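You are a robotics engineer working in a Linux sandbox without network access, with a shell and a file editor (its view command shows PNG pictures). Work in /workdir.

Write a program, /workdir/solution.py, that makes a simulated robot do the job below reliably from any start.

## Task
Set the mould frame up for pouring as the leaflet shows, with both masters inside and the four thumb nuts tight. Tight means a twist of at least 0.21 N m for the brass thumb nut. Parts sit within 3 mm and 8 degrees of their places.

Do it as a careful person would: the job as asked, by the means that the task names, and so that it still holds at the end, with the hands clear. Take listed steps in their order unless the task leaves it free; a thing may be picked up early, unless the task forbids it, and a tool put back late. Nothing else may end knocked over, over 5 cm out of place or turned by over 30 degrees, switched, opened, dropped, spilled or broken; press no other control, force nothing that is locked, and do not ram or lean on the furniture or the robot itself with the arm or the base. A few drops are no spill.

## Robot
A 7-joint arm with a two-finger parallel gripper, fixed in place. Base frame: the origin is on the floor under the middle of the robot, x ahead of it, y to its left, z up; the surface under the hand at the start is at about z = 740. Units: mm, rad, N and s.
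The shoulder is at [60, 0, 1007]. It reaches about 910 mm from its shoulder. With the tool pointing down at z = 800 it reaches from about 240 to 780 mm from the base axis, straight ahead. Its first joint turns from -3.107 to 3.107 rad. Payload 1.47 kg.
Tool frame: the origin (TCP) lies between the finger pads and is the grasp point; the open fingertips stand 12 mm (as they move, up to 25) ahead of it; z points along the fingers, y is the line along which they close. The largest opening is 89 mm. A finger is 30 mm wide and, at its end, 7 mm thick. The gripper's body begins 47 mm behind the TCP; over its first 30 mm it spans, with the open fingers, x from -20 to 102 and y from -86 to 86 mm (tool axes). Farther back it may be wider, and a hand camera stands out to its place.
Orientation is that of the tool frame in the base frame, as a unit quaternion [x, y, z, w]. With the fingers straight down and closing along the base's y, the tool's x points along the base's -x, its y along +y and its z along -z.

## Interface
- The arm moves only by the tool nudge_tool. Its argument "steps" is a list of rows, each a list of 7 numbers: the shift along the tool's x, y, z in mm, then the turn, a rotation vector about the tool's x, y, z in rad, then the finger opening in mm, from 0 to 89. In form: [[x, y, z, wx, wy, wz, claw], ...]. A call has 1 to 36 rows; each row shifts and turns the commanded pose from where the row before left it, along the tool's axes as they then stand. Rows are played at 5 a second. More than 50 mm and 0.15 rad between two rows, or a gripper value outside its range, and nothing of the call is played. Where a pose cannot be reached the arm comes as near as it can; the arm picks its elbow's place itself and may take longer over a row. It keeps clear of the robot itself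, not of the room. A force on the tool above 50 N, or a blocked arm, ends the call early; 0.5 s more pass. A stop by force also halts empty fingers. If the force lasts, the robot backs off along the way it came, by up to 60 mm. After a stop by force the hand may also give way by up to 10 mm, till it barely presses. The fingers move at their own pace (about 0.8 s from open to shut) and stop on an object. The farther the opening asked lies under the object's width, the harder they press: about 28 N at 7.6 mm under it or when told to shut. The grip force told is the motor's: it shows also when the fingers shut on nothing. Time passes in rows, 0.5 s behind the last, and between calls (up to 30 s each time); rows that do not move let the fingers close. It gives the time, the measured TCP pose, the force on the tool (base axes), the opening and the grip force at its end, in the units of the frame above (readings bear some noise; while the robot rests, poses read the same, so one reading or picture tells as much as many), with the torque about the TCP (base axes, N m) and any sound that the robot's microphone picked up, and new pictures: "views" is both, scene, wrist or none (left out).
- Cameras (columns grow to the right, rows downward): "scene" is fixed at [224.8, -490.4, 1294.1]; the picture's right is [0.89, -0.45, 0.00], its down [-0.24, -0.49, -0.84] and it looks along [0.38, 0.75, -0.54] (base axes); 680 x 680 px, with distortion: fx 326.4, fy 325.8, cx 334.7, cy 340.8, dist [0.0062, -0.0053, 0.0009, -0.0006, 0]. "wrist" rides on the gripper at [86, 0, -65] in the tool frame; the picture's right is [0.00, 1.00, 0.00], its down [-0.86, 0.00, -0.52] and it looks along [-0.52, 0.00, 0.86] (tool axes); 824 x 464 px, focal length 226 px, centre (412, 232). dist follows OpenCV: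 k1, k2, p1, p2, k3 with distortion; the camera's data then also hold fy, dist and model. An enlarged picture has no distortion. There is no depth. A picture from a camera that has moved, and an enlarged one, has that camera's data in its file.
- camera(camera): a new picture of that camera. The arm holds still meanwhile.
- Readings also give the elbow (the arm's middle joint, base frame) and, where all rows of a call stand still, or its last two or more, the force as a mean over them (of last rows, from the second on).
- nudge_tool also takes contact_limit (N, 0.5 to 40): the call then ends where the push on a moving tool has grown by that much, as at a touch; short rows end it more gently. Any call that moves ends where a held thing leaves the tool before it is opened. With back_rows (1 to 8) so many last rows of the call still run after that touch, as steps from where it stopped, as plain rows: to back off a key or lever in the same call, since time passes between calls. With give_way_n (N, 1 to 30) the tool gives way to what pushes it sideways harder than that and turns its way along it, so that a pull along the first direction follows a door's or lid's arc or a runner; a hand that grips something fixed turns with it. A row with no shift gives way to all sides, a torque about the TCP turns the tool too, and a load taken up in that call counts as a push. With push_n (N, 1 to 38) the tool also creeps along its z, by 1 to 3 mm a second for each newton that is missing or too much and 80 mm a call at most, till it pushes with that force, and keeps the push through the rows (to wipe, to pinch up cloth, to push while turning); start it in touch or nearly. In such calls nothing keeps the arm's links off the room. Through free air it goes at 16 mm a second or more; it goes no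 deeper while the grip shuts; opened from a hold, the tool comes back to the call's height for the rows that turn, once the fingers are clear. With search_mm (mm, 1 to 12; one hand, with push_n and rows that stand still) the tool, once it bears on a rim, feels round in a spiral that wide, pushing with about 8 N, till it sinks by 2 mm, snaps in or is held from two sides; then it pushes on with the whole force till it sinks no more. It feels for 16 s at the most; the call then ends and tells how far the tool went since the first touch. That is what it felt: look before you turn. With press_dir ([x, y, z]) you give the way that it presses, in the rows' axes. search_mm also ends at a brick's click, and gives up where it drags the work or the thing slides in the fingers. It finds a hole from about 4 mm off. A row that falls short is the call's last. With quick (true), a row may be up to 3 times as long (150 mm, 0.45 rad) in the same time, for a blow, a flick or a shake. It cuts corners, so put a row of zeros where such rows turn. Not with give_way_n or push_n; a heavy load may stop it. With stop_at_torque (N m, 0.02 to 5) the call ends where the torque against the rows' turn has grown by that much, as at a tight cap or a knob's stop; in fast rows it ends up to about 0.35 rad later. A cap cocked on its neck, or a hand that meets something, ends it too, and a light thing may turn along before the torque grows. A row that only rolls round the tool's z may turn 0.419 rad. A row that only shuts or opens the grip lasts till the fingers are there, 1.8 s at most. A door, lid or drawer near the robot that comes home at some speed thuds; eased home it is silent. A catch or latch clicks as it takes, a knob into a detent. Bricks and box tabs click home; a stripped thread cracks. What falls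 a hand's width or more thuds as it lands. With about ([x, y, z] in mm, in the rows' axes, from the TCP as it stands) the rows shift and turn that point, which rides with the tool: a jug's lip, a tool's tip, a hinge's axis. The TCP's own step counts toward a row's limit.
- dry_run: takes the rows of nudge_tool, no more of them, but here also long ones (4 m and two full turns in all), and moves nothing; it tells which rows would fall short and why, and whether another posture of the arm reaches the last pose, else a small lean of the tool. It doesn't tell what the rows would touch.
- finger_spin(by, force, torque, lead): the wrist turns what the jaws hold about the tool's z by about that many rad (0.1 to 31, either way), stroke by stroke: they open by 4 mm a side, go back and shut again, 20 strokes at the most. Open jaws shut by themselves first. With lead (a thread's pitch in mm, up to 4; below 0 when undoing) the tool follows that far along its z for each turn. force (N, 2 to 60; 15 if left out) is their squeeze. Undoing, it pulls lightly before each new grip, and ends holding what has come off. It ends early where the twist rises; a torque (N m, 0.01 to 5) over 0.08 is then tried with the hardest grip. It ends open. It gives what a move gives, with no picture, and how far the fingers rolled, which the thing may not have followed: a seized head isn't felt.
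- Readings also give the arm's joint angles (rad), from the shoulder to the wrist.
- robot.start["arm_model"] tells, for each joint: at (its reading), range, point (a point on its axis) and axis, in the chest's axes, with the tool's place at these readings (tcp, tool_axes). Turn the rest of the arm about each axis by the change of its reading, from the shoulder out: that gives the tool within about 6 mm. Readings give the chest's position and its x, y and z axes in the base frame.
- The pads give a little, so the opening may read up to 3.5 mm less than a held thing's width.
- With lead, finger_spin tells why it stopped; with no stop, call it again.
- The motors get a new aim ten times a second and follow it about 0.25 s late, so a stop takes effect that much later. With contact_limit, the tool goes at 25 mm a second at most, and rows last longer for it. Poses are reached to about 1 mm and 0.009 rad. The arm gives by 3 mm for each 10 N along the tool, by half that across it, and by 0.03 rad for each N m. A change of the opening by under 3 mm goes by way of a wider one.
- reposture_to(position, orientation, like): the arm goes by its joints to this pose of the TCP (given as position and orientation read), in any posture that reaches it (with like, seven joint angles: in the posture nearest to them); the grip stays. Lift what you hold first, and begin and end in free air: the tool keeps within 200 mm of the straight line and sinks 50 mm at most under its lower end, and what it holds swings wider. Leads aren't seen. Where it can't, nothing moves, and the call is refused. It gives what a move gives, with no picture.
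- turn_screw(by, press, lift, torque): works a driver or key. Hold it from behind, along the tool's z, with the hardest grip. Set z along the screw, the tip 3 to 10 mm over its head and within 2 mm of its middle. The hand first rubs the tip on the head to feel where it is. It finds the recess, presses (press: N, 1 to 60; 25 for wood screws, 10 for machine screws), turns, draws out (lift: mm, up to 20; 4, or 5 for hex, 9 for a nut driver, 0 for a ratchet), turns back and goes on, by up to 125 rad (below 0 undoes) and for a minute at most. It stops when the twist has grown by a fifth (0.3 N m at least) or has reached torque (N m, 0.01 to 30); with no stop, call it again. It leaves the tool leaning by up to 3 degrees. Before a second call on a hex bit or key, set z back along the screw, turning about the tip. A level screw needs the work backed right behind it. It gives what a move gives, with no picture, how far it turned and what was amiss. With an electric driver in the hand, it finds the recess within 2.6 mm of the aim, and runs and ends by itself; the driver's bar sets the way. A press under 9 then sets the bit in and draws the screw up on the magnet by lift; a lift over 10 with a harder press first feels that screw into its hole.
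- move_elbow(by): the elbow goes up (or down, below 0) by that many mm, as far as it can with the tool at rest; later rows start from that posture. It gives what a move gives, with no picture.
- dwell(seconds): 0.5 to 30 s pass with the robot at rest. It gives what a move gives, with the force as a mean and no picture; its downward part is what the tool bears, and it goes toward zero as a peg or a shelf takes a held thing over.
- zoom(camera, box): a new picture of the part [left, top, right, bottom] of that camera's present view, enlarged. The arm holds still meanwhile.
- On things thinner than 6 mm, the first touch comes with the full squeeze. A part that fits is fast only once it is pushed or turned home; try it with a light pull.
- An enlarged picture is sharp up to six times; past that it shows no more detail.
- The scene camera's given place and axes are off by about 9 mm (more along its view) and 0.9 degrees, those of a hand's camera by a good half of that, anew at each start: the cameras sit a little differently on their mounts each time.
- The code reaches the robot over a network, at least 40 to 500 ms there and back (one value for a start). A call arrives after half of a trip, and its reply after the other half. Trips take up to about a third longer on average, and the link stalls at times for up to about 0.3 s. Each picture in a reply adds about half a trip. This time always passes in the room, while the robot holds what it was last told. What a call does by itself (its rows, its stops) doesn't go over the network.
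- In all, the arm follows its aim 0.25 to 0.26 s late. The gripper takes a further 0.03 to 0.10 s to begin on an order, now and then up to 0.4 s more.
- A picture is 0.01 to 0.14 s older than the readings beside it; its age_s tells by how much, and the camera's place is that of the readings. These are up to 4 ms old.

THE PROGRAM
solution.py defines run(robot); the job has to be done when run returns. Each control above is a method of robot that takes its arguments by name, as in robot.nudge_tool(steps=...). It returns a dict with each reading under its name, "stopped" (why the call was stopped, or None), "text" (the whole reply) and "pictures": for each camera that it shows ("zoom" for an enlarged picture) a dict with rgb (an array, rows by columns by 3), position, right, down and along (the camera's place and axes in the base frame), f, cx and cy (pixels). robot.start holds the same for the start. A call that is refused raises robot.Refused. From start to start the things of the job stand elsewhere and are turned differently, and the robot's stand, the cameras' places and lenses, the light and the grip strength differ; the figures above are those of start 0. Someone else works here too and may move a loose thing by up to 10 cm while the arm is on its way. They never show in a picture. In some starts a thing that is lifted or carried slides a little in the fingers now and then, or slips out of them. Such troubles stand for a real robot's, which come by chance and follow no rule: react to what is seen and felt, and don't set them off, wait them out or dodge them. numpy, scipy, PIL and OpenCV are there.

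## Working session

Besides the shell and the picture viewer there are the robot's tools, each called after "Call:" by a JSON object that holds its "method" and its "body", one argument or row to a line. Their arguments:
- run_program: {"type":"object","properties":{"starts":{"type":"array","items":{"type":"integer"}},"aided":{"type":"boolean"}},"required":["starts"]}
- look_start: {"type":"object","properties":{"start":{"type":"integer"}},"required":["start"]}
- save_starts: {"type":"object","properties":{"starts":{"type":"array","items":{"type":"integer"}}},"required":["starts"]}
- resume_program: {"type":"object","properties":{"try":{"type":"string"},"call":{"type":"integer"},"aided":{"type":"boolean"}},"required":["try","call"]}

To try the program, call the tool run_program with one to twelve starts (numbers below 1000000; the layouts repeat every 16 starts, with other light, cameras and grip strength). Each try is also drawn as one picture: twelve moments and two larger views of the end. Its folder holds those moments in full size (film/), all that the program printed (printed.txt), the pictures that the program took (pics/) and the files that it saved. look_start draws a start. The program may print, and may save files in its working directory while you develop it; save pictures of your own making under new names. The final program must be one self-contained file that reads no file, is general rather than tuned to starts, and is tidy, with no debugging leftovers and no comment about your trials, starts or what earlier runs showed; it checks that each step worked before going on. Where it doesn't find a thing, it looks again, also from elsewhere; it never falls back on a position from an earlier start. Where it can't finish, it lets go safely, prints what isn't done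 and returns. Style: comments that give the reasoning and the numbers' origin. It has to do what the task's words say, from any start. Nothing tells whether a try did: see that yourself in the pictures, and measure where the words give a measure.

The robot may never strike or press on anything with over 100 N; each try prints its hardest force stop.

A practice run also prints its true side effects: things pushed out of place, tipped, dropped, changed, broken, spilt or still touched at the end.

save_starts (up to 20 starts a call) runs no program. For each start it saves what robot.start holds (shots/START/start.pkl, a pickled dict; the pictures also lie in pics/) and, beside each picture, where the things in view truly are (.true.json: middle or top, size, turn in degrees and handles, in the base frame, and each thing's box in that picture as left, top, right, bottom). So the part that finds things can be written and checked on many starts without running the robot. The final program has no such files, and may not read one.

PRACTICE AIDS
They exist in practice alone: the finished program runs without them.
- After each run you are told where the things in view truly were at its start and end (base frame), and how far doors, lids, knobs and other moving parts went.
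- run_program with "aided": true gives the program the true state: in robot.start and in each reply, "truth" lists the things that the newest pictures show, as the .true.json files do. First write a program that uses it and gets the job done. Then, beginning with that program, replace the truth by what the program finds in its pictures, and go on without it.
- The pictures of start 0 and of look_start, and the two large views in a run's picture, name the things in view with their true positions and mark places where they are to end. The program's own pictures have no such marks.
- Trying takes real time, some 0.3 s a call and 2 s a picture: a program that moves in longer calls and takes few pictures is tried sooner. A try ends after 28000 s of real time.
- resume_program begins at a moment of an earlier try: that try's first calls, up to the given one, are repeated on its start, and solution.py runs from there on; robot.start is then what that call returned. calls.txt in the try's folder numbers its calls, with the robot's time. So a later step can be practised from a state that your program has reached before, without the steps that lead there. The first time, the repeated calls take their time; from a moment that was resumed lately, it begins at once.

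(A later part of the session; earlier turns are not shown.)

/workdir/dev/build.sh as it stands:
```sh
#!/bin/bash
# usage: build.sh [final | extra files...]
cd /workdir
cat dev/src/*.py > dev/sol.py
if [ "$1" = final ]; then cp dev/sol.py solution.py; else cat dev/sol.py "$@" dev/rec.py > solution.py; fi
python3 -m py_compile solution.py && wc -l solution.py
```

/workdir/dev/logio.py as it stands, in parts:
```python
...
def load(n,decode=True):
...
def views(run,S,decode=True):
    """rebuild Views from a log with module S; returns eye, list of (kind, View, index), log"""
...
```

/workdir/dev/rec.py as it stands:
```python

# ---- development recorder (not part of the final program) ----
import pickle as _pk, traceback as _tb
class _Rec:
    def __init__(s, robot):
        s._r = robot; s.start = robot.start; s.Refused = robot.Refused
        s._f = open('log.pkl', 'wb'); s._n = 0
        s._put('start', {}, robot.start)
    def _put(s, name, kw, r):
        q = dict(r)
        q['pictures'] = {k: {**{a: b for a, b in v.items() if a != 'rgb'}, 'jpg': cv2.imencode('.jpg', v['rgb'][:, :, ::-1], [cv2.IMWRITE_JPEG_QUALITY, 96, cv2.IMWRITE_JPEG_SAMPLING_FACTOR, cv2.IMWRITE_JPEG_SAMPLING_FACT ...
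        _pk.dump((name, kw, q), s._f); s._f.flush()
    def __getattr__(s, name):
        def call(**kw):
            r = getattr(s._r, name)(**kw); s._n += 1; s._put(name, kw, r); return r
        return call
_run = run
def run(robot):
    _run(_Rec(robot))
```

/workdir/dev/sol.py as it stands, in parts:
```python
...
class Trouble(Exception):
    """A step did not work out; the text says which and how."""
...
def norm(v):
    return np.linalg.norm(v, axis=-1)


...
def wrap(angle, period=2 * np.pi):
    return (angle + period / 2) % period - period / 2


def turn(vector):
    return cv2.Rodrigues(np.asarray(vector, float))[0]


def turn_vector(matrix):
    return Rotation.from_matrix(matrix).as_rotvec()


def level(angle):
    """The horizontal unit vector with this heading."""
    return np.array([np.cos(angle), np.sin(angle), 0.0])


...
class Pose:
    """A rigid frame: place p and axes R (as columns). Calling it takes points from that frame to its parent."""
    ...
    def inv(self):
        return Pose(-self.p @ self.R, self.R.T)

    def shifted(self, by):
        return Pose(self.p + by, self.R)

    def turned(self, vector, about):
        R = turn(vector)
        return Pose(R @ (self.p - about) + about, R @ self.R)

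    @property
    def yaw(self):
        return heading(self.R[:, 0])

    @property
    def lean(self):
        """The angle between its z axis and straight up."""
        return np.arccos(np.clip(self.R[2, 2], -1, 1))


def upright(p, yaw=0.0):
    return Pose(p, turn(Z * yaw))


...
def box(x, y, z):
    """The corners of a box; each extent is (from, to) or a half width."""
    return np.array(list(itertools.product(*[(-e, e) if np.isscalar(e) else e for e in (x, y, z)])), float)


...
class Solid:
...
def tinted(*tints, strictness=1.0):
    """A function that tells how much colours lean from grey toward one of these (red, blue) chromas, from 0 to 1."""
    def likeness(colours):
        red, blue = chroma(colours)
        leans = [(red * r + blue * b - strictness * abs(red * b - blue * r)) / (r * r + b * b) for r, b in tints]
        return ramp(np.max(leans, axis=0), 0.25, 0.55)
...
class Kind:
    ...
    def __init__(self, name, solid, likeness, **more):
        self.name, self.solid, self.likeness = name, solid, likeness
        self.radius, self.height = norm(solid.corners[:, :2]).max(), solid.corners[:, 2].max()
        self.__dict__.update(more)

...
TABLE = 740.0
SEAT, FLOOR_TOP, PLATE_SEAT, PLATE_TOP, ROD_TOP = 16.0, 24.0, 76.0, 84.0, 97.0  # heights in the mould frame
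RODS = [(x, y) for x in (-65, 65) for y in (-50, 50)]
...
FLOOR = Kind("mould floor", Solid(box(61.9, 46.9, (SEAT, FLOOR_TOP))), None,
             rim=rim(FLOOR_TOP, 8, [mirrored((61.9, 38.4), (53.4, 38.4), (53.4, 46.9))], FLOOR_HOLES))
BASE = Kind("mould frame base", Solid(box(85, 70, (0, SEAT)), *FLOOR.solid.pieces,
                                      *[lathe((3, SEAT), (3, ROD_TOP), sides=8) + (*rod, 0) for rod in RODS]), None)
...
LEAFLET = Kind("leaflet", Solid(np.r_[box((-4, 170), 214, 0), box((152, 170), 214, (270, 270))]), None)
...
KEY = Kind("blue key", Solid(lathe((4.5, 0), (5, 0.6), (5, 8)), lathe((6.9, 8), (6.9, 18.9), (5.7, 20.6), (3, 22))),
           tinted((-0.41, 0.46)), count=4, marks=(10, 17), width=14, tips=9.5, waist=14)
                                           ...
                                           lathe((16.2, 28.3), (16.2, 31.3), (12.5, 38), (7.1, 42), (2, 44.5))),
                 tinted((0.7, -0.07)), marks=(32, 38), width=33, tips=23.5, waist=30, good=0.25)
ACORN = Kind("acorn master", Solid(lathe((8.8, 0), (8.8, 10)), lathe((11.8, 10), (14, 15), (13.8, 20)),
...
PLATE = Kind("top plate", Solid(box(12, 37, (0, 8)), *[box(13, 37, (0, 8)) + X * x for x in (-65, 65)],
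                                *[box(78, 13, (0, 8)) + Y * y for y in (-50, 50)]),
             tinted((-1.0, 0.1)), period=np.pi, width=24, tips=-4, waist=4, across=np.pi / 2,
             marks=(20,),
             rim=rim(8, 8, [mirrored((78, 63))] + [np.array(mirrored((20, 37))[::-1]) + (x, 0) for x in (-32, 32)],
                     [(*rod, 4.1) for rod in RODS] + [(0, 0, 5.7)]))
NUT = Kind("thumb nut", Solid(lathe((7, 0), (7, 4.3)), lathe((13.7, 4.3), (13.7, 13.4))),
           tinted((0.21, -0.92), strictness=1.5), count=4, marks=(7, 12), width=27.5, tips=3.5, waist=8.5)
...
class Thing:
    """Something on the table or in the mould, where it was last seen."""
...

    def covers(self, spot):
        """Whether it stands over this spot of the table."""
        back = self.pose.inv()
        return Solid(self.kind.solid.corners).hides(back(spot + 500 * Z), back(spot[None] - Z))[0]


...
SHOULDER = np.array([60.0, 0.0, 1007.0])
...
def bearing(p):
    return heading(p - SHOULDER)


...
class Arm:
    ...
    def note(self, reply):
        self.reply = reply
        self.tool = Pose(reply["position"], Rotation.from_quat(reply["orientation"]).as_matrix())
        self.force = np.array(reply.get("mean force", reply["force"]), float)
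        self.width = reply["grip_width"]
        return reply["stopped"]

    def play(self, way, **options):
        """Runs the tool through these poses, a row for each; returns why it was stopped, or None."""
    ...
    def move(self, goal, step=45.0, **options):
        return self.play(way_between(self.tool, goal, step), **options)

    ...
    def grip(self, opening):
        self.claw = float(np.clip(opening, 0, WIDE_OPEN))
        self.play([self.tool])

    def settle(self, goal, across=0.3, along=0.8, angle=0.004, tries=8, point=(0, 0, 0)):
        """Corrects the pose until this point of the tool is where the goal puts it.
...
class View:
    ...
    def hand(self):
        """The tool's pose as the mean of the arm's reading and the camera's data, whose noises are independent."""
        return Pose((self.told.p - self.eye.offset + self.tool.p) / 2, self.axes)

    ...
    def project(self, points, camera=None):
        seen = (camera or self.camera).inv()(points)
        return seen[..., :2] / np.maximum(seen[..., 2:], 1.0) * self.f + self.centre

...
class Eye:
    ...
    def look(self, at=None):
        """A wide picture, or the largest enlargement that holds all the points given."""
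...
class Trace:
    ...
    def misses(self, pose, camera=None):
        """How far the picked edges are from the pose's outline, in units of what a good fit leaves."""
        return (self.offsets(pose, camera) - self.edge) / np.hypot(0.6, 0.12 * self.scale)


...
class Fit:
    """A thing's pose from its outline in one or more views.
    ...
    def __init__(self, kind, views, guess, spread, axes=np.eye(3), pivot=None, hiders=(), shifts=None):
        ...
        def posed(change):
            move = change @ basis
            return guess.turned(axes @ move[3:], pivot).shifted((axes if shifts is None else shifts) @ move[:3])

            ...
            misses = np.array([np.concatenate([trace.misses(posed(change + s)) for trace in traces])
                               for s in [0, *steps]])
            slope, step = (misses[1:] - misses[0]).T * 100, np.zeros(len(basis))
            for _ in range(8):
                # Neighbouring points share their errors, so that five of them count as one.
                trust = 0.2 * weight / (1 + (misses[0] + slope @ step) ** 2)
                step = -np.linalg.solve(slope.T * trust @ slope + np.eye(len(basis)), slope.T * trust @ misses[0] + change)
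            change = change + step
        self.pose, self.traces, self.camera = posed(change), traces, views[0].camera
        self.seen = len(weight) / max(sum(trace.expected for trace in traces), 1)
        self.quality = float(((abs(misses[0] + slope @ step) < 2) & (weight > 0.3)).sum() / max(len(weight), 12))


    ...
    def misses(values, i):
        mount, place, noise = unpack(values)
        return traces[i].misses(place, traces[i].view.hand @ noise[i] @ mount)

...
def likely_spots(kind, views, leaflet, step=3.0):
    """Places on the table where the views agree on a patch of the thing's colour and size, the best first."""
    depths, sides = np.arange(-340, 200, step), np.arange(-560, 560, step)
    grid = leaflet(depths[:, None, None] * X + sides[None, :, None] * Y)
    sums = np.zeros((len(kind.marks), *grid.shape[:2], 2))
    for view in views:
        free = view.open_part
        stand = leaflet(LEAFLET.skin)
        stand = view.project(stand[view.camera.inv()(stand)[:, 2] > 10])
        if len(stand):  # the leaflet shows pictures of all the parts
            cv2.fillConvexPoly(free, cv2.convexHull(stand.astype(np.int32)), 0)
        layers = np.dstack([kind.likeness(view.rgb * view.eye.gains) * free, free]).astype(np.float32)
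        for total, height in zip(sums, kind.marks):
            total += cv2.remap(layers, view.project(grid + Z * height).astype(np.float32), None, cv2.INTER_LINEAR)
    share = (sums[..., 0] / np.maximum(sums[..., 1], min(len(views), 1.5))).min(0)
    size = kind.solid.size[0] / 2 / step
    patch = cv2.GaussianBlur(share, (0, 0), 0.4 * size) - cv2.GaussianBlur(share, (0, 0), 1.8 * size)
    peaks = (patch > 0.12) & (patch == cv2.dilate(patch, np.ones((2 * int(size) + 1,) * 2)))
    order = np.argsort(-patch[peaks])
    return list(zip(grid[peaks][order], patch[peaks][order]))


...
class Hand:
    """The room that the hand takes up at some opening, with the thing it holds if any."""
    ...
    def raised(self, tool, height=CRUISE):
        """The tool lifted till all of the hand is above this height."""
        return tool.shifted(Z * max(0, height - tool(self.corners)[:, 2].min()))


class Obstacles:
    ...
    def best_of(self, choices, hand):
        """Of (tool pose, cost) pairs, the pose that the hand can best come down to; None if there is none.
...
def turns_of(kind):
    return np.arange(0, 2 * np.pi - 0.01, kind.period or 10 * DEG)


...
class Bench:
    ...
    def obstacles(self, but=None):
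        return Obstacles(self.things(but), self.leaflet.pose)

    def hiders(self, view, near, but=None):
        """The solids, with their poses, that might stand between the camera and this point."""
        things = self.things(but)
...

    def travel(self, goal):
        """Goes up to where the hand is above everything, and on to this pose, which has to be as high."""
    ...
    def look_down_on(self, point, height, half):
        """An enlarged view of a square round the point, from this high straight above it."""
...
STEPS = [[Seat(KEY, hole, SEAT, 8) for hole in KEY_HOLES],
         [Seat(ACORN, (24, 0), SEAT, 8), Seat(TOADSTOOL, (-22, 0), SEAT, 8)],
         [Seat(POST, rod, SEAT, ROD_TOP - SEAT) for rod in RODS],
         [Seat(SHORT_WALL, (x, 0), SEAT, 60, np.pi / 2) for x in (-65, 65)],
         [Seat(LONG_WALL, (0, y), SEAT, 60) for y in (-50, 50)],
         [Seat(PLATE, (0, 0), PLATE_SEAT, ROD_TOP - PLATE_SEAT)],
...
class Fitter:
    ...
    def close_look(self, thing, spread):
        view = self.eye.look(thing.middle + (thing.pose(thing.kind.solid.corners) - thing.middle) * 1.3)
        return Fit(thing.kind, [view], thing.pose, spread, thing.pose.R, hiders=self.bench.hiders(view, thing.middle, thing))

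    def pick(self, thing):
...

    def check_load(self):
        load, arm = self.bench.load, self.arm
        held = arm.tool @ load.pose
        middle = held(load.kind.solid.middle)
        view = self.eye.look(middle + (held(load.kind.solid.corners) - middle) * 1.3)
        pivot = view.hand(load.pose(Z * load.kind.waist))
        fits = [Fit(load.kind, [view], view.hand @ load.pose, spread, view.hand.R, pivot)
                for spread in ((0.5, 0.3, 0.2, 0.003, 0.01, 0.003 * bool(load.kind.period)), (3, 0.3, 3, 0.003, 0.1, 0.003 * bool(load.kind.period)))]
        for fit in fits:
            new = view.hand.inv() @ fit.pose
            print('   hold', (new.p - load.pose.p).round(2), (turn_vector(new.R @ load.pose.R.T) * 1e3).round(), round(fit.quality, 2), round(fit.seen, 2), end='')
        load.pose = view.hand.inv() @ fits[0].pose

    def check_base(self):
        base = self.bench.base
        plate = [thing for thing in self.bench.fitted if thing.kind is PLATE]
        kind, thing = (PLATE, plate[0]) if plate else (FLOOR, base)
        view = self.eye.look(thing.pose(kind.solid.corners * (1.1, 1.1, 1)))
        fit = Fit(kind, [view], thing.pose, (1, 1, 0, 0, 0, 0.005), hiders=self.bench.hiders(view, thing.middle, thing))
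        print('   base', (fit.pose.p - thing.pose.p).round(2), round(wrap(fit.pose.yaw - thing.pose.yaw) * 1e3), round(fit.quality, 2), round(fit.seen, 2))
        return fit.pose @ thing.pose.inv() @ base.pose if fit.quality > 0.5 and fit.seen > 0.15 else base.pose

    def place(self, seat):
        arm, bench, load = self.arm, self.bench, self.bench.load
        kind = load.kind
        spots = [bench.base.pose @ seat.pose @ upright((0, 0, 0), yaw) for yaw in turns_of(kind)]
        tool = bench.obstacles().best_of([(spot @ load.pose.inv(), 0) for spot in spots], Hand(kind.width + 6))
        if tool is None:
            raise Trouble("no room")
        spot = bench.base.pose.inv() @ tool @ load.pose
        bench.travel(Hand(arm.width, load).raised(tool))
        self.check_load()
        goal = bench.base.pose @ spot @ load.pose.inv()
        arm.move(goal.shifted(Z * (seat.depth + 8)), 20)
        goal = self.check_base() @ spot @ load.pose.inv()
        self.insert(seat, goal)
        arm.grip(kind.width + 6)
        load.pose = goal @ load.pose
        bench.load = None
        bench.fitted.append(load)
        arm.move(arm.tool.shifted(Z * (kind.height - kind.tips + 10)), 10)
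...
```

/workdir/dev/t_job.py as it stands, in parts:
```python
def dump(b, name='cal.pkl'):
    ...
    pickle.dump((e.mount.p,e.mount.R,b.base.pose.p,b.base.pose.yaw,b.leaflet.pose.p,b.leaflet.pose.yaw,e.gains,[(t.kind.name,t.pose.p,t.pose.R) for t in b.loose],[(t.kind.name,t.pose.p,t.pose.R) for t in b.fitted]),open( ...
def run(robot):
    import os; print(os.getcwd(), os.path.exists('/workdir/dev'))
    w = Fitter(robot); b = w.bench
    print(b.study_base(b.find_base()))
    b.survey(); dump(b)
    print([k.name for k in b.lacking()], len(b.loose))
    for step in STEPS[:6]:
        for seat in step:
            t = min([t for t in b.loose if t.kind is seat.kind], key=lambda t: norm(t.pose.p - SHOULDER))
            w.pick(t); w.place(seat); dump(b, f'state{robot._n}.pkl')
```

View /workdir/runs/011_start4/film.png

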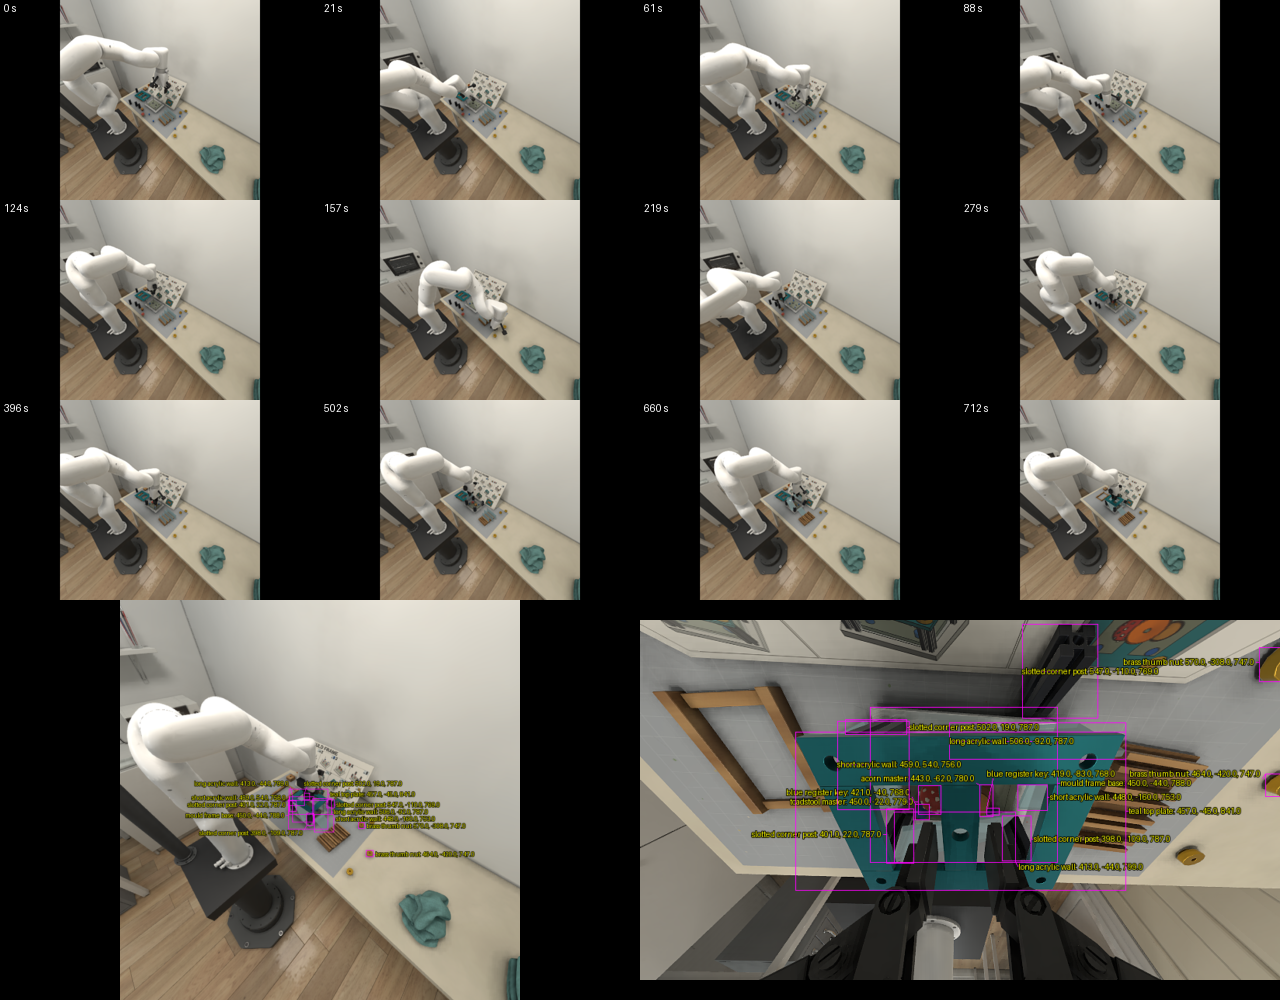

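```bash
cd /workdir/dev
cat > o_err.py <<'E'
from logio import *
from sol import *
import sys
L=load(sys.argv[1],False);a,b=int(sys.argv[2]),int(sys.argv[3])
P=lambda r:Pose(r['position'],Rot.from_quat(r['orientation']).as_matrix())
cmd=P(L[0][2]);last=cmd;lj=np.array(L[0][2]['joint angles'])
for i,(n,k,r) in enumerate(L):
    if 'position' not in r: continue
    m=P(r);c0=cmd
    if n=='nudge_tool':
        for s in k['steps']: cmd=cmd@Pose(s[:3],turn(s[3:6]))
    if r['stopped'] or k.get('push_n') or n not in('nudge_tool','dwell'): cmd=m
    R=turn(Z*bearing(m.p));j=np.array(r['joint angles'])
    if a<=i<b: print(i,n[:5],len(k.get('steps',[])),'c' if 'contact_limit' in k else ' ','cmd',(cmd.p-c0.p)@R,'moved',(m.p-last.p)@R,'err',(m.p-cmd.p)@R,(turn_vector(m.R@cmd.R.T)@R*1e3).round(),'S' if r['stopped'] else '')
    last=m;lj=j
E
python3 o_err.py 11_4 95 160
```

```text
96 nudge 3   cmd [-0.14  0.02 72.52] moved [ 0.4  0.6 72.1] err [ 1.04  0.49 -0.82] [0. 2. 0.] 
97 nudge 5   cmd [   4.75 -209.78   -0.3 ] moved [   3.55 -210.38    1.3 ] err [-0.63  0.39  0.78] [ 0.  0. -4.] 
98 dwell 0   cmd [0. 0. 0.] moved [0.11 0.2  0.2 ] err [-0.52  0.59  0.98] [-5.  1. -4.] 
100 nudge 4   cmd [  0.86   0.79 -94.62] moved [  1.67  -0.28 -95.  ] err [ 0.28 -0.48  0.61] [ 1.  3. -1.] 
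101 nudge 4 c cmd [ -0.82   0.56 -17.94] moved [ -0.79   0.42 -18.2 ] err [ 0.31 -0.62  0.35] [-3.  8.  5.] 
102 nudge 1   cmd [0. 0. 0.] moved [-0.02 -0.14 -0.1 ] err [ 0.29 -0.76  0.25] [-3.  8.  5.] 
103 nudge 3   cmd [-0.15 -0.06 20.  ] moved [-0.28  0.05 20.2 ] err [ 0.16 -0.65  0.45] [-3.  8.  5.] 
104 nudge 5   cmd [ -0.77  -0.32 100.8 ] moved [ -0.26   0.55 100.1 ] err [ 0.67  0.22 -0.25] [-3.  5.  3.] 
105 nudge 9   cmd [176.66 174.94   1.76] moved [175.68 174.63   1.4 ] err [-0.31 -0.51 -0.61] [-1. -3. -5.] 
106 dwell 0   cmd [0. 0. 0.] moved [ 0.   0.  -0.1] err [-0.31 -0.51 -0.71] [-1. -3. -5.] 
108 nudge 5   cmd [  0.2    1.56 -89.48] moved [ -1.    1.1 -88.9] err [-1.51 -0.98 -0.13] [1. 2. 5.] 
109 dwell 0   cmd [0. 0. 0.] moved [0.1 0.  0. ] err [-1.41 -0.98 -0.13] [1. 2. 5.] 
111 nudge 3 c cmd [ 1.04 -0.32 -6.58] moved [ 1.9  -0.09 -6.1 ] err [-0.55 -0.75  0.34] [3. 8. 1.] 
112 nudge 1   cmd [-0.87 -0.21 -0.49] moved [-0.9 -0.2 -1.5] err [-0.57 -0.74 -0.67] [-3.  7.  1.] 
113 nudge 1   cmd [ 0.02 -0.01  1.02] moved [-0.3  0.4  1.2] err [-0.89 -0.33 -0.49] [-2. -0. -3.] 
114 nudge 1   cmd [ 0.33 -0.41 -0.18] moved [ 0.8 -0.8  0. ] err [-0.42 -0.72 -0.31] [-1.  7. -3.] 
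115 nudge 1   cmd [-0.48  0.39 -0.18] moved [-0.5  0.7  0.1] err [-0.44 -0.41 -0.03] [0. 4. 2.] 
116 nudge 1   cmd [ 0.03 -0.31 -0.28] moved [-0.3 -0.5 -0.3] err [-0.76 -0.6  -0.05] [ 1.  1. -5.] 
117 nudge 1   cmd [0.32 0.19 0.02] moved [0. 0. 0.] err [-1.09 -0.79 -0.07] [ 2. -2.  0.] 
118 nudge 1   cmd [0.32 0.19 0.02] moved [ 1.7   0.21 -0.9 ] err [ 0.29 -0.78 -0.99] [-3.  3.  5.] 
119 nudge 1   cmd [-1.38 -0.01  0.92] moved [-2.2  -0.01  1.4 ] err [-0.53 -0.77 -0.51] [-3.  0.  0.] 
120 nudge 5 c cmd [  0.07  -0.87 -10.31] moved [ 0.6 -0.1 -9.8] err [0. 0. 0.] [0. 0. 0.] S
121 nudge 1   cmd [0. 0. 0.] moved [ 0.  -0.1 -0.1] err [ 0.  -0.1 -0.1] [-0. -0. -2.] 
122 nudge 3   cmd [ 0.  -0.  22.5] moved [-0.7 -0.  22.7] err [-0.7 -0.1  0.1] [-0. -0. -2.] 
123 dwell 0   cmd [0. 0. 0.] moved [ 0.   0.  -0.2] err [-0.7 -0.1 -0.1] [-0. -0. -2.] 
125 nudge 3   cmd [ 0.   -0.   72.84] moved [ 1.2  -0.29 73.  ] err [ 0.5  -0.4   0.06] [0. 0. 0.] 
126 nudge 23   cmd [ 207.71 -316.39   -0.53] moved [ 206.48 -316.88   -0.4 ] err [-0.6  -0.38  0.19] [ 0.  4. -4.] 
127 dwell 0   cmd [0. 0. 0.] moved [-0.44  0.26 -0.1 ] err [-1.04 -0.12  0.09] [ 0.  4. -2.] 
129 nudge 4   cmd [  2.35  -0.   -93.02] moved [  2.12   0.12 -93.8 ] err [-1.27  0.   -0.69] [ 0.  4. -4.] 
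130 nudge 4 c cmd [ -0.07  -0.09 -17.54] moved [  0.37  -0.33 -18.1 ] err [-0.83 -0.24 -1.26] [ 0.  4. -6.] 
131 nudge 1   cmd [-0.51  0.25  0.56] moved [0.06 0.22 1.5 ] err [-0.26 -0.28 -0.32] [-2.  4. -3.] 
132 nudge 1   cmd [-0.56  0.04 -0.94] moved [-1.27  1.28 -1.5 ] err [-0.97  0.96 -0.88] [-2.  4. -3.] 
133 nudge 1   cmd [ 0.71 -1.23  0.56] moved [ 1.09 -1.64  0.1 ] err [-0.59  0.55 -1.35] [-2.  4. -6.] 
134 nudge 1   cmd [0. 0. 0.] moved [ 0.   0.  -0.1] err [-0.59  0.55 -1.45] [-2.  4. -6.] 
135 nudge 3   cmd [-0.08 -0.03 20.  ] moved [ 0.24 -0.48 21.  ] err [-0.27  0.1  -0.45] [-2.  4. -6.] 
136 nudge 5   cmd [ -0.42  -0.15 100.01] moved [ -0.63  -0.11 100.3 ] err [-0.48  0.15 -0.15] [-2.  4. -3.] 
137 nudge 20   cmd [-22.12 287.96  -0.75] moved [-21.17 288.89  -0.1 ] err [0.65 1.33 0.49] [8. 4. 1.] 
138 dwell 0   cmd [0. 0. 0.] moved [ 0.18 -0.37  0.1 ] err [0.83 0.96 0.59] [ 8.  4. -1.] 
140 nudge 5   cmd [  0.02  -1.03 -89.05] moved [ -0.5   -0.52 -89.6 ] err [0.31 1.47 0.04] [5. 4. 0.] 
141 dwell 0   cmd [0. 0. 0.] moved [-0.05 -0.22  0.5 ] err [0.26 1.26 0.54] [5. 4. 0.] 
143 nudge 2 c cmd [ 0.27  0.36 -5.96] moved [ 0.2   0.04 -5.7 ] err [0.18 0.94 0.8 ] [1. 4. 4.] 
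144 nudge 1   cmd [ 0.05  0.34 -0.25] moved [-0.1  -0.02  0.  ] err [0.04 0.57 1.05] [-3.  4. -2.] 
145 nudge 1   cmd [ 0.15  0.37 -0.25] moved [ 0.55  0.74 -1.  ] err [0.44 0.94 0.3 ] [1. 0. 2.] 
146 nudge 1   cmd [-0.41 -0.37  0.75] moved [-0.72 -0.88  0.8 ] err [0.12 0.43 0.36] [ 3.  6. -6.] 
147 nudge 1   cmd [ 0.32  0.51 -0.05] moved [0.59 1.05 0.  ] err [0.39 0.98 0.41] [-0.  7. -2.] 
148 nudge 1   cmd [-0.26 -0.55 -0.06] moved [-0.48 -0.62  0.1 ] err [0.18 0.9  0.57] [ 5.  1. -1.] 
149 nudge 1   cmd [ 0.21  0.07 -0.15] moved [-0.02  0.1   0.  ] err [-0.06  0.93  0.72] [1. 1. 2.] 
150 nudge 1   cmd [ 0.23 -0.02 -0.15] moved [ 0.02 -0.1   0.  ] err [-0.27  0.86  0.88] [0. 1. 3.] 
151 nudge 5 c cmd [ 0.21  0.55 -8.42] moved [ 0.48 -0.3  -9.3 ] err [0. 0. 0.] [0. 0. 0.] S
152 nudge 1   cmd [0. 0. 0.] moved [0. 0. 0.] err [0. 0. 0.] [ 0. -0. -8.] 
153 nudge 3   cmd [ 0.   0.  22.5] moved [ 0.07 -0.29 22.5 ] err [ 0.07 -0.29 -0.  ] [ 1. -2. -8.] 
154 dwell 0   cmd [0. 0. 0.] moved [-0.02  0.1  -0.3 ] err [ 0.04 -0.2  -0.3 ] [ 0. -0. -8.] 
156 nudge 3   cmd [ 0.    0.   72.84] moved [-0.4   0.42 74.1 ] err [-0.36  0.23  0.96] [ 7. -0. -6.] 
157 nudge 6   cmd [ 221.09 -144.22    0.04] moved [ 222.38 -144.89   -1.2 ] err [ 0.87 -0.6  -0.28] [ 4.  3. -3.] 
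158 dwell 0   cmd [0. 0. 0.] moved [-0.22 -0.03 -0.5 ] err [ 0.65 -0.63 -0.78] [ 3.  5. -3.] 
```

```bash
cd /workdir/dev && python3 - <<'E'
from logio import *
from sol import *
L=load('11_4',False)
J=np.array([r['joint angles'] for n,k,r in L if 'position' in r])
d=np.round(np.diff(J,axis=0)*1e3).astype(int);small=abs(d).max(1)<14
for j in range(7): print(j,np.bincount(abs(d[small,j])))
for i in range(111,120): print(np.round((np.array(L[i][2]['joint angles'])-L[111][2]['joint angles'])*1e3), L[i][2]['t'],np.array(L[i][1]['steps'][0][3:6])*1e3)
print(L[120][2]['text'])
E
```

```text
0 [133  14  38   5   9   1   1]
1 [81 21 43 13 10 11  3 12  2  1  2  1  0  1]
2 [119  13  44  10   7   7   0   1]
3 [92  8 44 11  6 14  2 11  4  3  3  1  1  1]
4 [107  18  28   9   6   6   0  11   1   9   1   3   2]
5 [79 16 40 12 10  6  1 14  3  8  4  3  4  1]
6 [85  7 37 14 12  4  6 14  3 12  3  3  1]
[0. 0. 0. 0. 0. 0. 0.] 129.6 [-1.93 -0.11  3.13]
[  3.  -4.  -2.  11. -12. -12.  10.] 130.4 [-5.84 -0.32 -3.41]
[  0. -11.   0.  18.  -3. -19.   3.] 131.2 [ 2.25  5.57 -0.65]
[-2. -2.  0.  2.  0.  0.  0.] 132.0 [ 6.51 -3.69 -3.46]
[ -2.  -7.   2.  12.  -3. -12.  -2.] 132.8 [-7.01  1.29 -0.61]
[ -2.  -7.   0.  12.  -1. -12.   5.] 133.6 [ 2.58 -1.63  4.94]
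[ -2.  -7.   0.  12.  -3. -12.  -4.] 134.4 [ 2.53 -1.64 -6.24]
[  2.   3.   0.   0. -10.  -5.   5.] 135.2 [ 2.58 -1.63  4.94]
[ -2.  -9.   0.  14.  -3. -12.   5.] 136.2 [-3.32  6.45  4.97]
t: 138.0
position: [486.0, -1.8, 790.9]
orientation: [0.809, 0.588, -0.002, 0.003]
force: [-0.8, 0.0, 0.0]
torque: [0.0, 0.01, -0.03]
grip_width: 13.5
grasp_force: 19.5
joint angles: [0.175, 0.176, -0.173, 2.407, 0.044, 0.562, -1.288]
elbow: [160.1, 8.9, 1284.4]
joints allow a turn about the tool's z of: [5.061, -1.745]
chest position: [-0.2, -0.2, 1007.0]
chest axes: [[1.0, 0.0, 0.0], [0.0, 1.0, 0.0], [0.0, 0.0, 1.0]]
stopped in row 5: the force on the tool changed by as much as was asked; the commanded pose now lies on the row's line, as far along as the tool got
```

```bash
cd /workdir/dev
cat > o_ov.py <<'E'
from logio import *
from mont import mont
import sol as S
from sol import *
def overlay(v,fit,n=400,pad=1.25):
    t=fit.traces[0];px=v.project(fit.pose(t.points));al=v.project(fit.pose(fit.kind.solid.corners)) if hasattr(fit,'kind') else px
    al=np.clip(al,0,v.size)
    c=(al.min(0)+al.max(0))/2;s=n/pad/np.ptp(al,axis=0).max()
    A=np.array([[s,0,n/2-s*c[0]],[0,s,n/2-s*c[1]]]);im=cv2.warpAffine(np.clip(v.rgb*v.eye.gains,0,255).astype(np.uint8)[:,:,::-1].copy(),A,(n,n),flags=cv2.INTER_CUBIC)
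    m=t.misses(fit.pose)
    for q,w,e in zip(px,t.weight,m): cv2.circle(im,tuple(np.round((q-c)*s+n/2).astype(int)),1,(0,255,0) if w>0.3 and abs(e)<2 else (0,255,255) if w>0.3 else (0,0,255),-1)
    cv2.putText(im,f'{v.call} q{fit.quality:.2f} s{fit.seen:.2f}',(3,14),0,0.5,(0,255,255),1)
    return im
E
python3 - <<'E'
s=open('src/i_work.py').read()
a=s.index("    def check_load(self):")
s=s[:a]+'''    def check_load(self):
        load, arm = self.bench.load, self.arm
        held = Thing(load.kind, arm.tool @ load.pose)
        view = self.eye.look(held.surroundings)
        pivot, roll = view.hand(load.pose(Z * load.kind.waist)), 0.003 * bool(load.kind.period)
        firm, slid = [Fit(load.kind, [view], view.hand @ load.pose, spread, view.hand.R, pivot)
                      for spread in ((0.5, 0.3, 0.2, 0.003, 0.005, roll), (3, 0.3, 3, 0.003, 0.05, roll))]
        fit = firm if firm.quality > slid.quality - 0.15 else slid
        new = view.hand.inv() @ fit.pose
        print('   hold', (new.p - load.pose.p).round(2), (turn_vector(new.R @ load.pose.R.T) * 1e3).round(), round(firm.quality, 2), round(slid.quality, 2), end='')
        load.pose = new

    def check_base(self, view=None):
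        bench = self.bench
        plate = [thing for thing in bench.fitted if thing.kind is PLATE]
        kind, thing = (PLATE, plate[0]) if plate else (FLOOR, bench.base)
        view = view or self.eye.look(Thing(kind, thing.pose).surroundings)
        fit = Fit(kind, [view], thing.pose, (2, 2, 0, 0, 0, 0.02), hiders=bench.hiders(view, thing.middle, thing))
        print('   base', (fit.pose.p - thing.pose.p).round(2), round(wrap(fit.pose.yaw - thing.pose.yaw) * 1e3), round(fit.quality, 2), round(fit.seen, 2), end='')
        if fit.quality > 0.5 and fit.seen > 0.2:
            shift = fit.pose @ thing.pose.inv()
            for thing in (bench.base, *bench.fitted):
                thing.pose = shift @ thing.pose

    def place(self, seat):
        arm, bench, load = self.arm, self.bench, self.bench.load
        kind = load.kind
        spots = [bench.base.pose @ seat.pose @ upright((0, 0, 0), yaw) for yaw in turns_of(kind)]
        tool = bench.obstacles().best_of([(spot @ load.pose.inv(), 0) for spot in spots], Hand(kind.width + 6))
        if tool is None:
            raise Trouble("no room")
        spot = bench.base.pose.inv() @ tool @ load.pose
        bench.travel(Hand(arm.width, load).raised(tool))
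        self.check_load()
        self.check_base()
        goal = bench.base.pose @ spot @ load.pose.inv()
        if not self.insert(goal, seat.depth):
            raise Trouble('not in')
        arm.grip(kind.width + 6)
        load.pose = goal @ load.pose
        bench.load = None
        view = bench.look_down_on(bench.base.pose(Z * 50), 190, 85)
        self.check_base(view)
        load.pose = bench.base.pose @ spot
        bench.fitted.append(load)
        fit = Fit(kind, [view], load.pose, (0.6, 0.6, 3, 0, 0, 0.02 * bool(kind.period)), hiders=bench.hiders(view, load.middle, load))
        print('   sits', (fit.pose.p - load.pose.p).round(2), round(fit.quality, 2), round(fit.seen, 2))

    def insert(self, goal, depth):
        arm, foot = self.arm, self.bench.load.pose.p

        def off():
            return arm.tool(foot) - goal(foot)

        arm.move(goal.shifted(Z * (depth + 10)), 20)
        arm.move(goal.shifted(Z * (depth + 3)), 3, contact_limit=4)
        arm.settle(goal.shifted(Z * (depth + 3)), 0.45, 1, 0.007, 4, point=foot)
        arm.move(arm.tool.shifted(-7 * Z), 1.2, contact_limit=3)
        print('\\n   touch', off().round(1), end='')
        for k in range(40):
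            if off()[2] < depth - 2:
                break
            shift = (level(2.4 * k) * 0.33 * np.sqrt(k) - off()) * (1, 1, 0)
            arm.play([arm.tool.shifted(shift * s) for s in (0.35, 0.7, 1)], push_n=2.5)
            print(' ', off().round(1), arm.force.round(), end='')
        else:
            return False
        for k in range(5):
            arm.move(arm.tool.shifted(-Z * (off()[2] - 0.5)), 4 if off()[2] > 12 else 1.5, contact_limit=8)
            print('\\n   down', off().round(1), arm.force.round(), bool(arm.reply['stopped']), end='')
            if off()[2] < 1.6:
                return True
        return False


'''
s=s.replace("self.eye.look(thing.middle + (thing.pose(thing.kind.solid.corners) - thing.middle) * 1.3)","self.eye.look(thing.surroundings)")
open('src/i_work.py','w').write(s)
s=open('src/b_parts.py').read()
s=s.replace('''    def covers(self''','''    @property
    def surroundings(self):
        """The corners of a box round it with 6 mm to spare, to aim an enlarged picture at."""
        return self.pose(self.kind.solid.middle + box(*(self.kind.solid.size / 2 + 6)))

    def covers(self''')
s=s.replace("        self.name, self.solid, self.likeness = name, solid, likeness\n","        self.name, self.solid, self.likeness, self.mark_likeness = name, solid, likeness, likeness\n")
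s=s.replace("tinted((0.7, -0.07)), marks=(32, 38),","tinted((0.7, -0.07), (0.1, -0.25)), mark_likeness=tinted((0.7, -0.07)), marks=(32, 38),\n                ")
s=s.replace("= 16.0, 24.0, 76.0, 84.0, 97.0","= 16.5, 24.0, 76.5, 84.5, 97.0")
open('src/b_parts.py','w').write(s)
s=open('src/f_find.py').read()
s=s.replace("np.dstack([kind.likeness(","np.dstack([kind.mark_likeness(")
open('src/f_find.py','w').write(s)
s=open('src/e_fit.py').read()
s=s.replace("self.pose, self.traces, self.camera = posed(change), traces, views[0].camera","self.kind, self.pose, self.traces, self.camera = kind, posed(change), traces, views[0].camera")
open('src/e_fit.py','w').write(s)
s=open('t_job.py').read()
s=s.replace("    import os; print(os.getcwd(), os.path.exists('/workdir/dev'))\n","")
open('t_job.py','w').write(s)
s=open('rec.py').read()
s=s.replace('''def run(robot):
    _run(_Rec(robot))''','''def run(robot):
    import sys
    np.set_printoptions(suppress=True, linewidth=200)
    out = sys.stdout; sys.stdout = open('out.txt', 'w', buffering=1)
    try: _run(_Rec(robot))
    except Exception: _tb.print_exc(file=sys.stdout); print(_tb.format_exc()[-400:], file=out)
    finally: sys.stdout = out''')
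open('rec.py','w').write(s)
E
./build.sh dev/t_job.py
```

```text
1351 solution.py
```

Call:
{"method": "run_program", "body": {
  "starts": [4]
}}

```text
start 4: the program ran to its end; ended at 561 s after 463 calls; force stops 0; side effects: none; picture: runs/012_start4/film.png
truly, at the start (base frame, mm): mould frame base middle [458.0, -43.0, 788.0], turned -88.0 degrees; toadstool master middle [287.0, -54.0, 762.0], turned 148.0 degrees; acorn master middle [325.0, 4.0, 762.0], turned 116.0 degrees; blue register key middle [335.0, -92.0, 751.0], turned 57.0 degrees; blue register key middle [310.0, -177.0, 751.0], turned 55.0 degrees; blue register key middle [526.0, -329.0, 751.0], turned 37.0 degrees; blue register key middle [389.0, -368.0, 751.0], turned -74.0 degrees; slotted corner post middle [294.0, 172.0, 770.0], turned -118.0 degrees; slotted corner post middle [321.0, 101.0, 770.0], turned 74.0 degrees; slotted corner post middle [467.0, 288.0, 770.0], turned 168.0 degrees; slotted corner post middle [327.0, 54.0, 770.0], turned 72.0 degrees; short acrylic wall middle [368.0, -240.0, 778.0], turned -97.0 degrees; short acrylic wall middle [405.0, -245.0, 778.0], turned -97.0 degrees; long acrylic wall middle [441.0, -249.0, 778.0], turned -97.0 degrees; long acrylic wall middle [478.0, -254.0, 778.0], turned -97.0 degrees; teal top plate middle [464.0, 168.0, 758.0], turned -85.0 degrees
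truly, at the end (base frame, mm): mould frame base middle [458.0, -43.0, 788.0], turned -88.0 degrees; toadstool master middle [458.0, -20.0, 779.0], turned -180.0 degrees; acorn master middle [459.0, -66.0, 779.0], turned 47.0 degrees; blue register key middle [427.0, -3.0, 768.0], turned 91.0 degrees; blue register key middle [487.0, -2.0, 768.0], turned 160.0 degrees; blue register key middle [490.0, -82.0, 768.0], turned -21.0 degrees; blue register key middle [430.0, -83.0, 768.0], turned 37.0 degrees; slotted corner post middle [410.0, -110.0, 787.0], turned -179.0 degrees; slotted corner post middle [506.0, 24.0, 787.0], turned -178.0 degrees; slotted corner post middle [510.0, -106.0, 787.0], turned -2.0 degrees; slotted corner post middle [406.0, 21.0, 787.0], turned 1.0 degrees; short acrylic wall middle [456.0, 23.0, 787.0], turned 2.0 degrees; short acrylic wall middle [460.0, -107.0, 787.0], turned 2.0 degrees; long acrylic wall middle [408.0, -45.0, 787.0], turned -88.0 degrees; long acrylic wall middle [509.0, -42.0, 787.0], turned -88.0 degrees; teal top plate middle [458.0, -43.0, 821.0], turned -88.0 degrees
```

```bash
cd /workdir && cut -c1-600 runs/012_start4/out.txt
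```

```text
True
rack 0.6 [-39.  20.   0.] 84.0
rack 0.67 [0. 0. 0.] 84.0
[] 22
blue key seen [0.3 0.1 0. ] 0.98 1.0 tilt 0 width 13.9 [ 0.25 -0.09 -0.1 ]
   hold [-0.54  0.21 -0.1 ] [-0.  0. -0.] 0.93 0.99   base [ 0.11 -0.17  0.  ] -1 0.9 1.0
   touch [-0.4 -0.1  7. ]  [-0.3 -0.   4.3] [-1. -0.  0.]
   down [-0.2  0.6  0.3] [-3. -0.  0.] False   base [0.28 0.19 0.  ] 0 0.88 1.0   sits [-0.01  0.29  1.29] 0.81 0.84
blue key seen [0.6 0.3 0. ] 0.97 1.0 tilt 0 width 13.6 [ 0.14  0.1  -0.14]
   hold [-0.87  0.17 -0.18] [-0.  1. -0.] 0.96 1.0   base [-0.51 -0.05  0.  ] 1 0.92 0.7
   touch [ 0.2 -0.1  7.1]  [ 0.  -0.1  7. ] [ 0. -1.  4.]  [-0.5 -0.1  4.2] [-1. -3.  1.]
   down [-0.4 -0.1  0.5] [-0. -5.  0.] False   base [ 0.56 -0.33  0.  ] 0 0.91 0.95   sits [-0.07  0.54 -0.4 ] 0.96 0.89
blue key seen [0.1 0.2 0. ] 1.0 1.0 tilt 0 width 13.4 [ 0.08 -0.24  0.02]
   hold [-0.51  0.17 -0.1 ] [-0.  0. -0.] 0.95 1.0   base [-0.25  0.59  0.  ] 0 0.98 0.87
   touch [-0.5 -0.1  3. ]
   down [-0.4 -0.1  0.8] [ 0.  1. -1.] False   base [ 0.15 -0.18  0.  ] 0 0.89 0.89   sits [-0.04  0.17 -0.41] 1.0 0.5
blue key seen [-0.   0.7  0. ] 0.98 1.0 tilt 0 width 13.6 [ 0.11 -0.05 -0.06]
   hold [-1.02  0.1  -0.2 ] [0. 0. 0.] 0.97 0.97   base [-0.53 -0.11  0.  ] 3 0.91 0.63
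   touch [0.  0.3 3.4]
   down [-0.1  0.   0.3] [-1.  0.  0.] False   base [0.33 0.2  0.  ] -3 0.89 0.84   sits [ 0.35 -0.4   0.18] 0.96 0.88
acorn master seen [ 0.1 -0.6  0. ] 0.92 1.0 tilt 0 width 24.2 [ 0.06 -0.14  0.  ]
   hold [-0.3   0.17 -0.03] [-1. -1.  0.] 0.69 0.7   base [0.04 0.08 0.  ] 2 0.99 0.74
   touch [-0.4  0.2  3.2]
   down [-0.5  0.2  1.4] [-1. -0. -1.] False   base [-0.13 -0.23  0.  ] -2 0.94 0.76   sits [ 0.24  0.18 -0.93] 0.94 1.0
toadstool master seen [0.7 0.3 0. ] 0.66 1.0 tilt 0 width 32.6 [-0.12  0.   -0.2 ]
   hold [-0.66  0.17 -0.18] [-0. -1.  0.] 0.51 0.63   base [0.12 0.05 0.  ] 0 0.99 0.68
   touch [-0.  -0.3  7.1]  [-0.1 -0.3  6.9] [-1.  1.  3.]  [-0.3  0.3  3.7] [ 1. -2.  0.]
   down [-0.4  0.2  0. ] [-0. -1.  0.] False   base [0.26 0.04 0.  ] -1 0.9 0.73   sits [ 0.32  0.42 -0.69] 0.74 1.0
corner post seen [ 0.8 -0.5  0. ] 0.57 1.0 tilt 0 width 22.3 [0.39 0.32 1.11]
   hold [-1.45  0.19 -0.08] [-1. -4.  0.] 1.0 1.0   base [-0.5  -0.18  0.  ] -1 0.83 0.52
   touch [-0.1  0.4 77.8]
   down [-0.5  0.2  0.8] [-2. -2.  1.] False   base [0.39 0.21 0.  ] 3 0.97 0.67   sits [-0.19  0.73 -1.37] 0.82 0.66
corner post seen [ 0.4 -0.7  0. ] 0.58 1.0 tilt 0 width 21.9 [ 0.16 -0.2  -0.1 ]
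   hold [-0.72  0.16  0.04] [ 0. -3. -0.] 0.97 0.97   base [-0.42 -0.37  0.  ] 1 0.92 0.36
   touch [ 0.   0.2 76.8]
   down [-0.3 -0.1  0.5] [-0. -0. -0.] False   base [0.56 0.04 0.  ] -2 0.99 0.67   sits [-0.44  1.17 -1.66] 0.93 0.67
corner post seen [-0.3  0.3  0. ] 0.58 1.0 tilt 0 width 21.9 [-0.05 -0.19 -0.05]
   hold [-0.87  0.22  0.04] [-1. -4.  0.] 0.96 0.95   base [-0.06  0.41  0.  ] 3 0.94 0.57
   touch [-0.2 -0.3 78.3]
   down [-0.7 -0.2 -0.1] [-4. -0.  1.] False   base [-0.15 -0.17  0.  ] -2 0.98 0.67   sits [-0.46 -0.5  -1.66] 0.84 0.67
corner post seen [-0.4 -0.6  0. ] 0.39 1.0 tilt 0 width 22.1 [ 0.21  0.01 -0.08]
   hold [-0.61  0.07  0.05] [ 0. -3. -0.] 0.91 0.92   base [-0.27  0.13  0.  ] 2 1.0 0.34
   touch [-0.3 -0.3 75.9]
   down [0.3 0.  0. ] [ 0. -0. -0.] False   base [ 0.07 -0.34  0.  ] -2 0.99 0.67   sits [ 0.46 -0.81 -0.99] 0.88 0.73
short wall seen [-1.1  1.3  0. ] 0.76 0.6 tilt 0 width 4.6 [-0.07  0.11  0.02]
   hold [-0.48  0.18 -0.17] [-2. -3.  1.] 0.92 0.96   base [-0.02 -0.29  0.  ] 0 0.99 0.49
   touch [ 0.3  0.6 55.9]
   down [0.5 0.6 0.6] [ 1.  1. -1.] False   base [0.15 0.44 0.  ] 0 0.96 0.65   sits [ 0.26 -0.16  1.14] 0.96 0.49
short wall seen [-0.9  1.   0. ] 0.89 0.6 tilt 0 width 4.4 [ 0.21 -0.07  0.11]
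   hold [-0.35  0.14 -0.15] [ 0. -1. -1.] 0.98 0.99   base [-0.27  0.1   0.  ] 2 0.96 0.49
   touch [ 0.4  0.4 56. ]
   down [0.4 0.5 0.4] [0. 0. 1.] False   base [ 0.34 -0.09  0.  ] -4 0.99 0.66   sits [0.31 0.45 0.87] 0.92 0.48
long wall seen [-0.8  0.4  0. ] 0.88 0.7 tilt 0 width 4.7 [ 0.51 -0.1   0.81]
   hold [-0.33 -0.03 -0.12] [2. 0. 1.] 0.89 0.92   base [-0.13 -0.22  0.  ] 2 0.99 0.38
   touch [ 0.5  0.5 55.4]
   down [-0.   0.2  1.1] [ 1.  0. -0.] False   base [0.09 0.19 0.  ] -1 0.99 0.67   sits [ 0.47  0.32 -0.88] 0.51 0.49
long wall seen [-0.8  0.6  0. ] 0.83 0.7 tilt 0 width 4.9 [0.05 0.22 0.04]
   hold [ 0.51  0.07 -0.12] [0. 2. 2.] 0.86 0.88   base [ 0.14 -0.19  0.  ] 1 0.9 0.38
   touch [-0.8 -0.6 59.1]  [ 0.4  0.2 56. ] [0. 0. 0.]
   down [ 0.5 -0.2  0.3] [ 1. -0. -1.] False   base [-0.54  0.16  0.  ] 0 0.97 0.48   sits [ 0.79 -0.53  1.13] 1.0 0.44
top plate seen [1.1 0.5 0. ] 0.83 0.97 tilt 0 width 24.3 [-0.16  0.12  0.4 ]
   hold [-0.24  0.08 -0.05] [ 0. -1.  2.] 0.7 0.68   base [0.37 0.04 0.  ] 1 1.0 0.11
   touch [-0.8 -0.6 17. ]
   down [-0.2 -0.4  0.7] [-1.  1. -2.] False   base [ 0.84 -0.01  0.  ] 3 0.94 0.48   sits [-0.71 -0.41  0.44] 0.9 0.93
```

```bash
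cd /workdir/dev
cat > t_state.py <<'E'
def dump(b, name='cal.pkl'):
    import pickle; e=b.eye
    pickle.dump((e.mount.p,e.mount.R,b.base.pose.p,b.base.pose.yaw,b.leaflet.pose.p,b.leaflet.pose.yaw,e.gains,[(t.kind.name,t.pose.p,t.pose.R) for t in b.loose],[(t.kind.name,t.pose.p,t.pose.R) for t in b.fitted],e.offset),open(name,'wb'))
def restore(b, name):
    import pickle; c=pickle.load(open('/workdir/runs/'+name,'rb')); K={k.name:k for k in globals().values() if isinstance(k,Kind)}
    b.eye.mount=Pose(c[0],c[1]); b.base=Thing(BASE,upright(c[2],c[3])); b.leaflet=Thing(LEAFLET,upright(c[4],c[5])); b.eye.gains=c[6]
    b.loose,b.fitted=[[Thing(K[n],Pose(p,R)) for n,p,R in l] for l in c[7:9]]
    if len(c)>9: b.eye.offsets=[c[9]]*30
def brief(arm):
    r=arm.reply
    return ' | '.join(l for l in r['text'].split('\n') if not l.startswith(('chest','elbow','joint','orient','grasp_f')))
E
cat > t_nut.py <<'E'
def run(robot):
    w = Fitter(robot); b = w.bench; arm = w.arm; restore(b,'012_start4/state463.pkl')
    seat = STEPS[6][0]
    t = min([t for t in b.loose if t.kind is NUT], key=lambda t: norm(t.pose.p - SHOULDER))
    w.pick(t); load=b.load
    spots = [b.base.pose @ seat.pose @ upright((0, 0, 0), yaw) for yaw in turns_of(NUT)]
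    tool = b.obstacles().best_of([(spot @ load.pose.inv(), 0) for spot in spots], Hand(34))
    spot = b.base.pose.inv() @ tool @ load.pose
    b.travel(Hand(arm.width, load).raised(tool)); w.check_load(); w.check_base()
    goal = b.base.pose @ spot @ load.pose.inv(); foot=load.pose.p
    off=lambda:(arm.tool(foot)-goal(foot)).round(1)
    arm.move(goal.shifted(16*Z),3,contact_limit=4); arm.settle(goal.shifted(16*Z),0.45,1,0.007,4,point=foot); print(off(), foot)
    arm.move(arm.tool.shifted(-12*Z),1.2,contact_limit=3); print(off(),brief(arm))
    for k in range(6):
        shift = (level(2.4 * k) * 0.33 * np.sqrt(k) - off()) * (1, 1, 0)
        arm.play([arm.tool.shifted(shift * s) for s in (0.35, 0.7, 1)], push_n=2.5); print(off(),arm.force)
    w.eye.look(Thing(NUT,arm.tool@load.pose).surroundings)
    arm.note(robot.finger_spin(by=6.3,lead=1)); print(off(),brief(arm))
    w.eye.look(Thing(NUT,arm.tool@load.pose).surroundings)
    for i in range(4):
        arm.note(robot.finger_spin(by=31,lead=1,torque=0.3)); print(off(),brief(arm))
        w.eye.look(Thing(NUT,arm.tool@load.pose).surroundings)
        if arm.reply['stopped']: break
    print({k:v for k,v in arm.reply.items() if k not in('text','pictures','truth')})
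E
./build.sh dev/t_state.py dev/t_nut.py
```

```text
1374 solution.py
```

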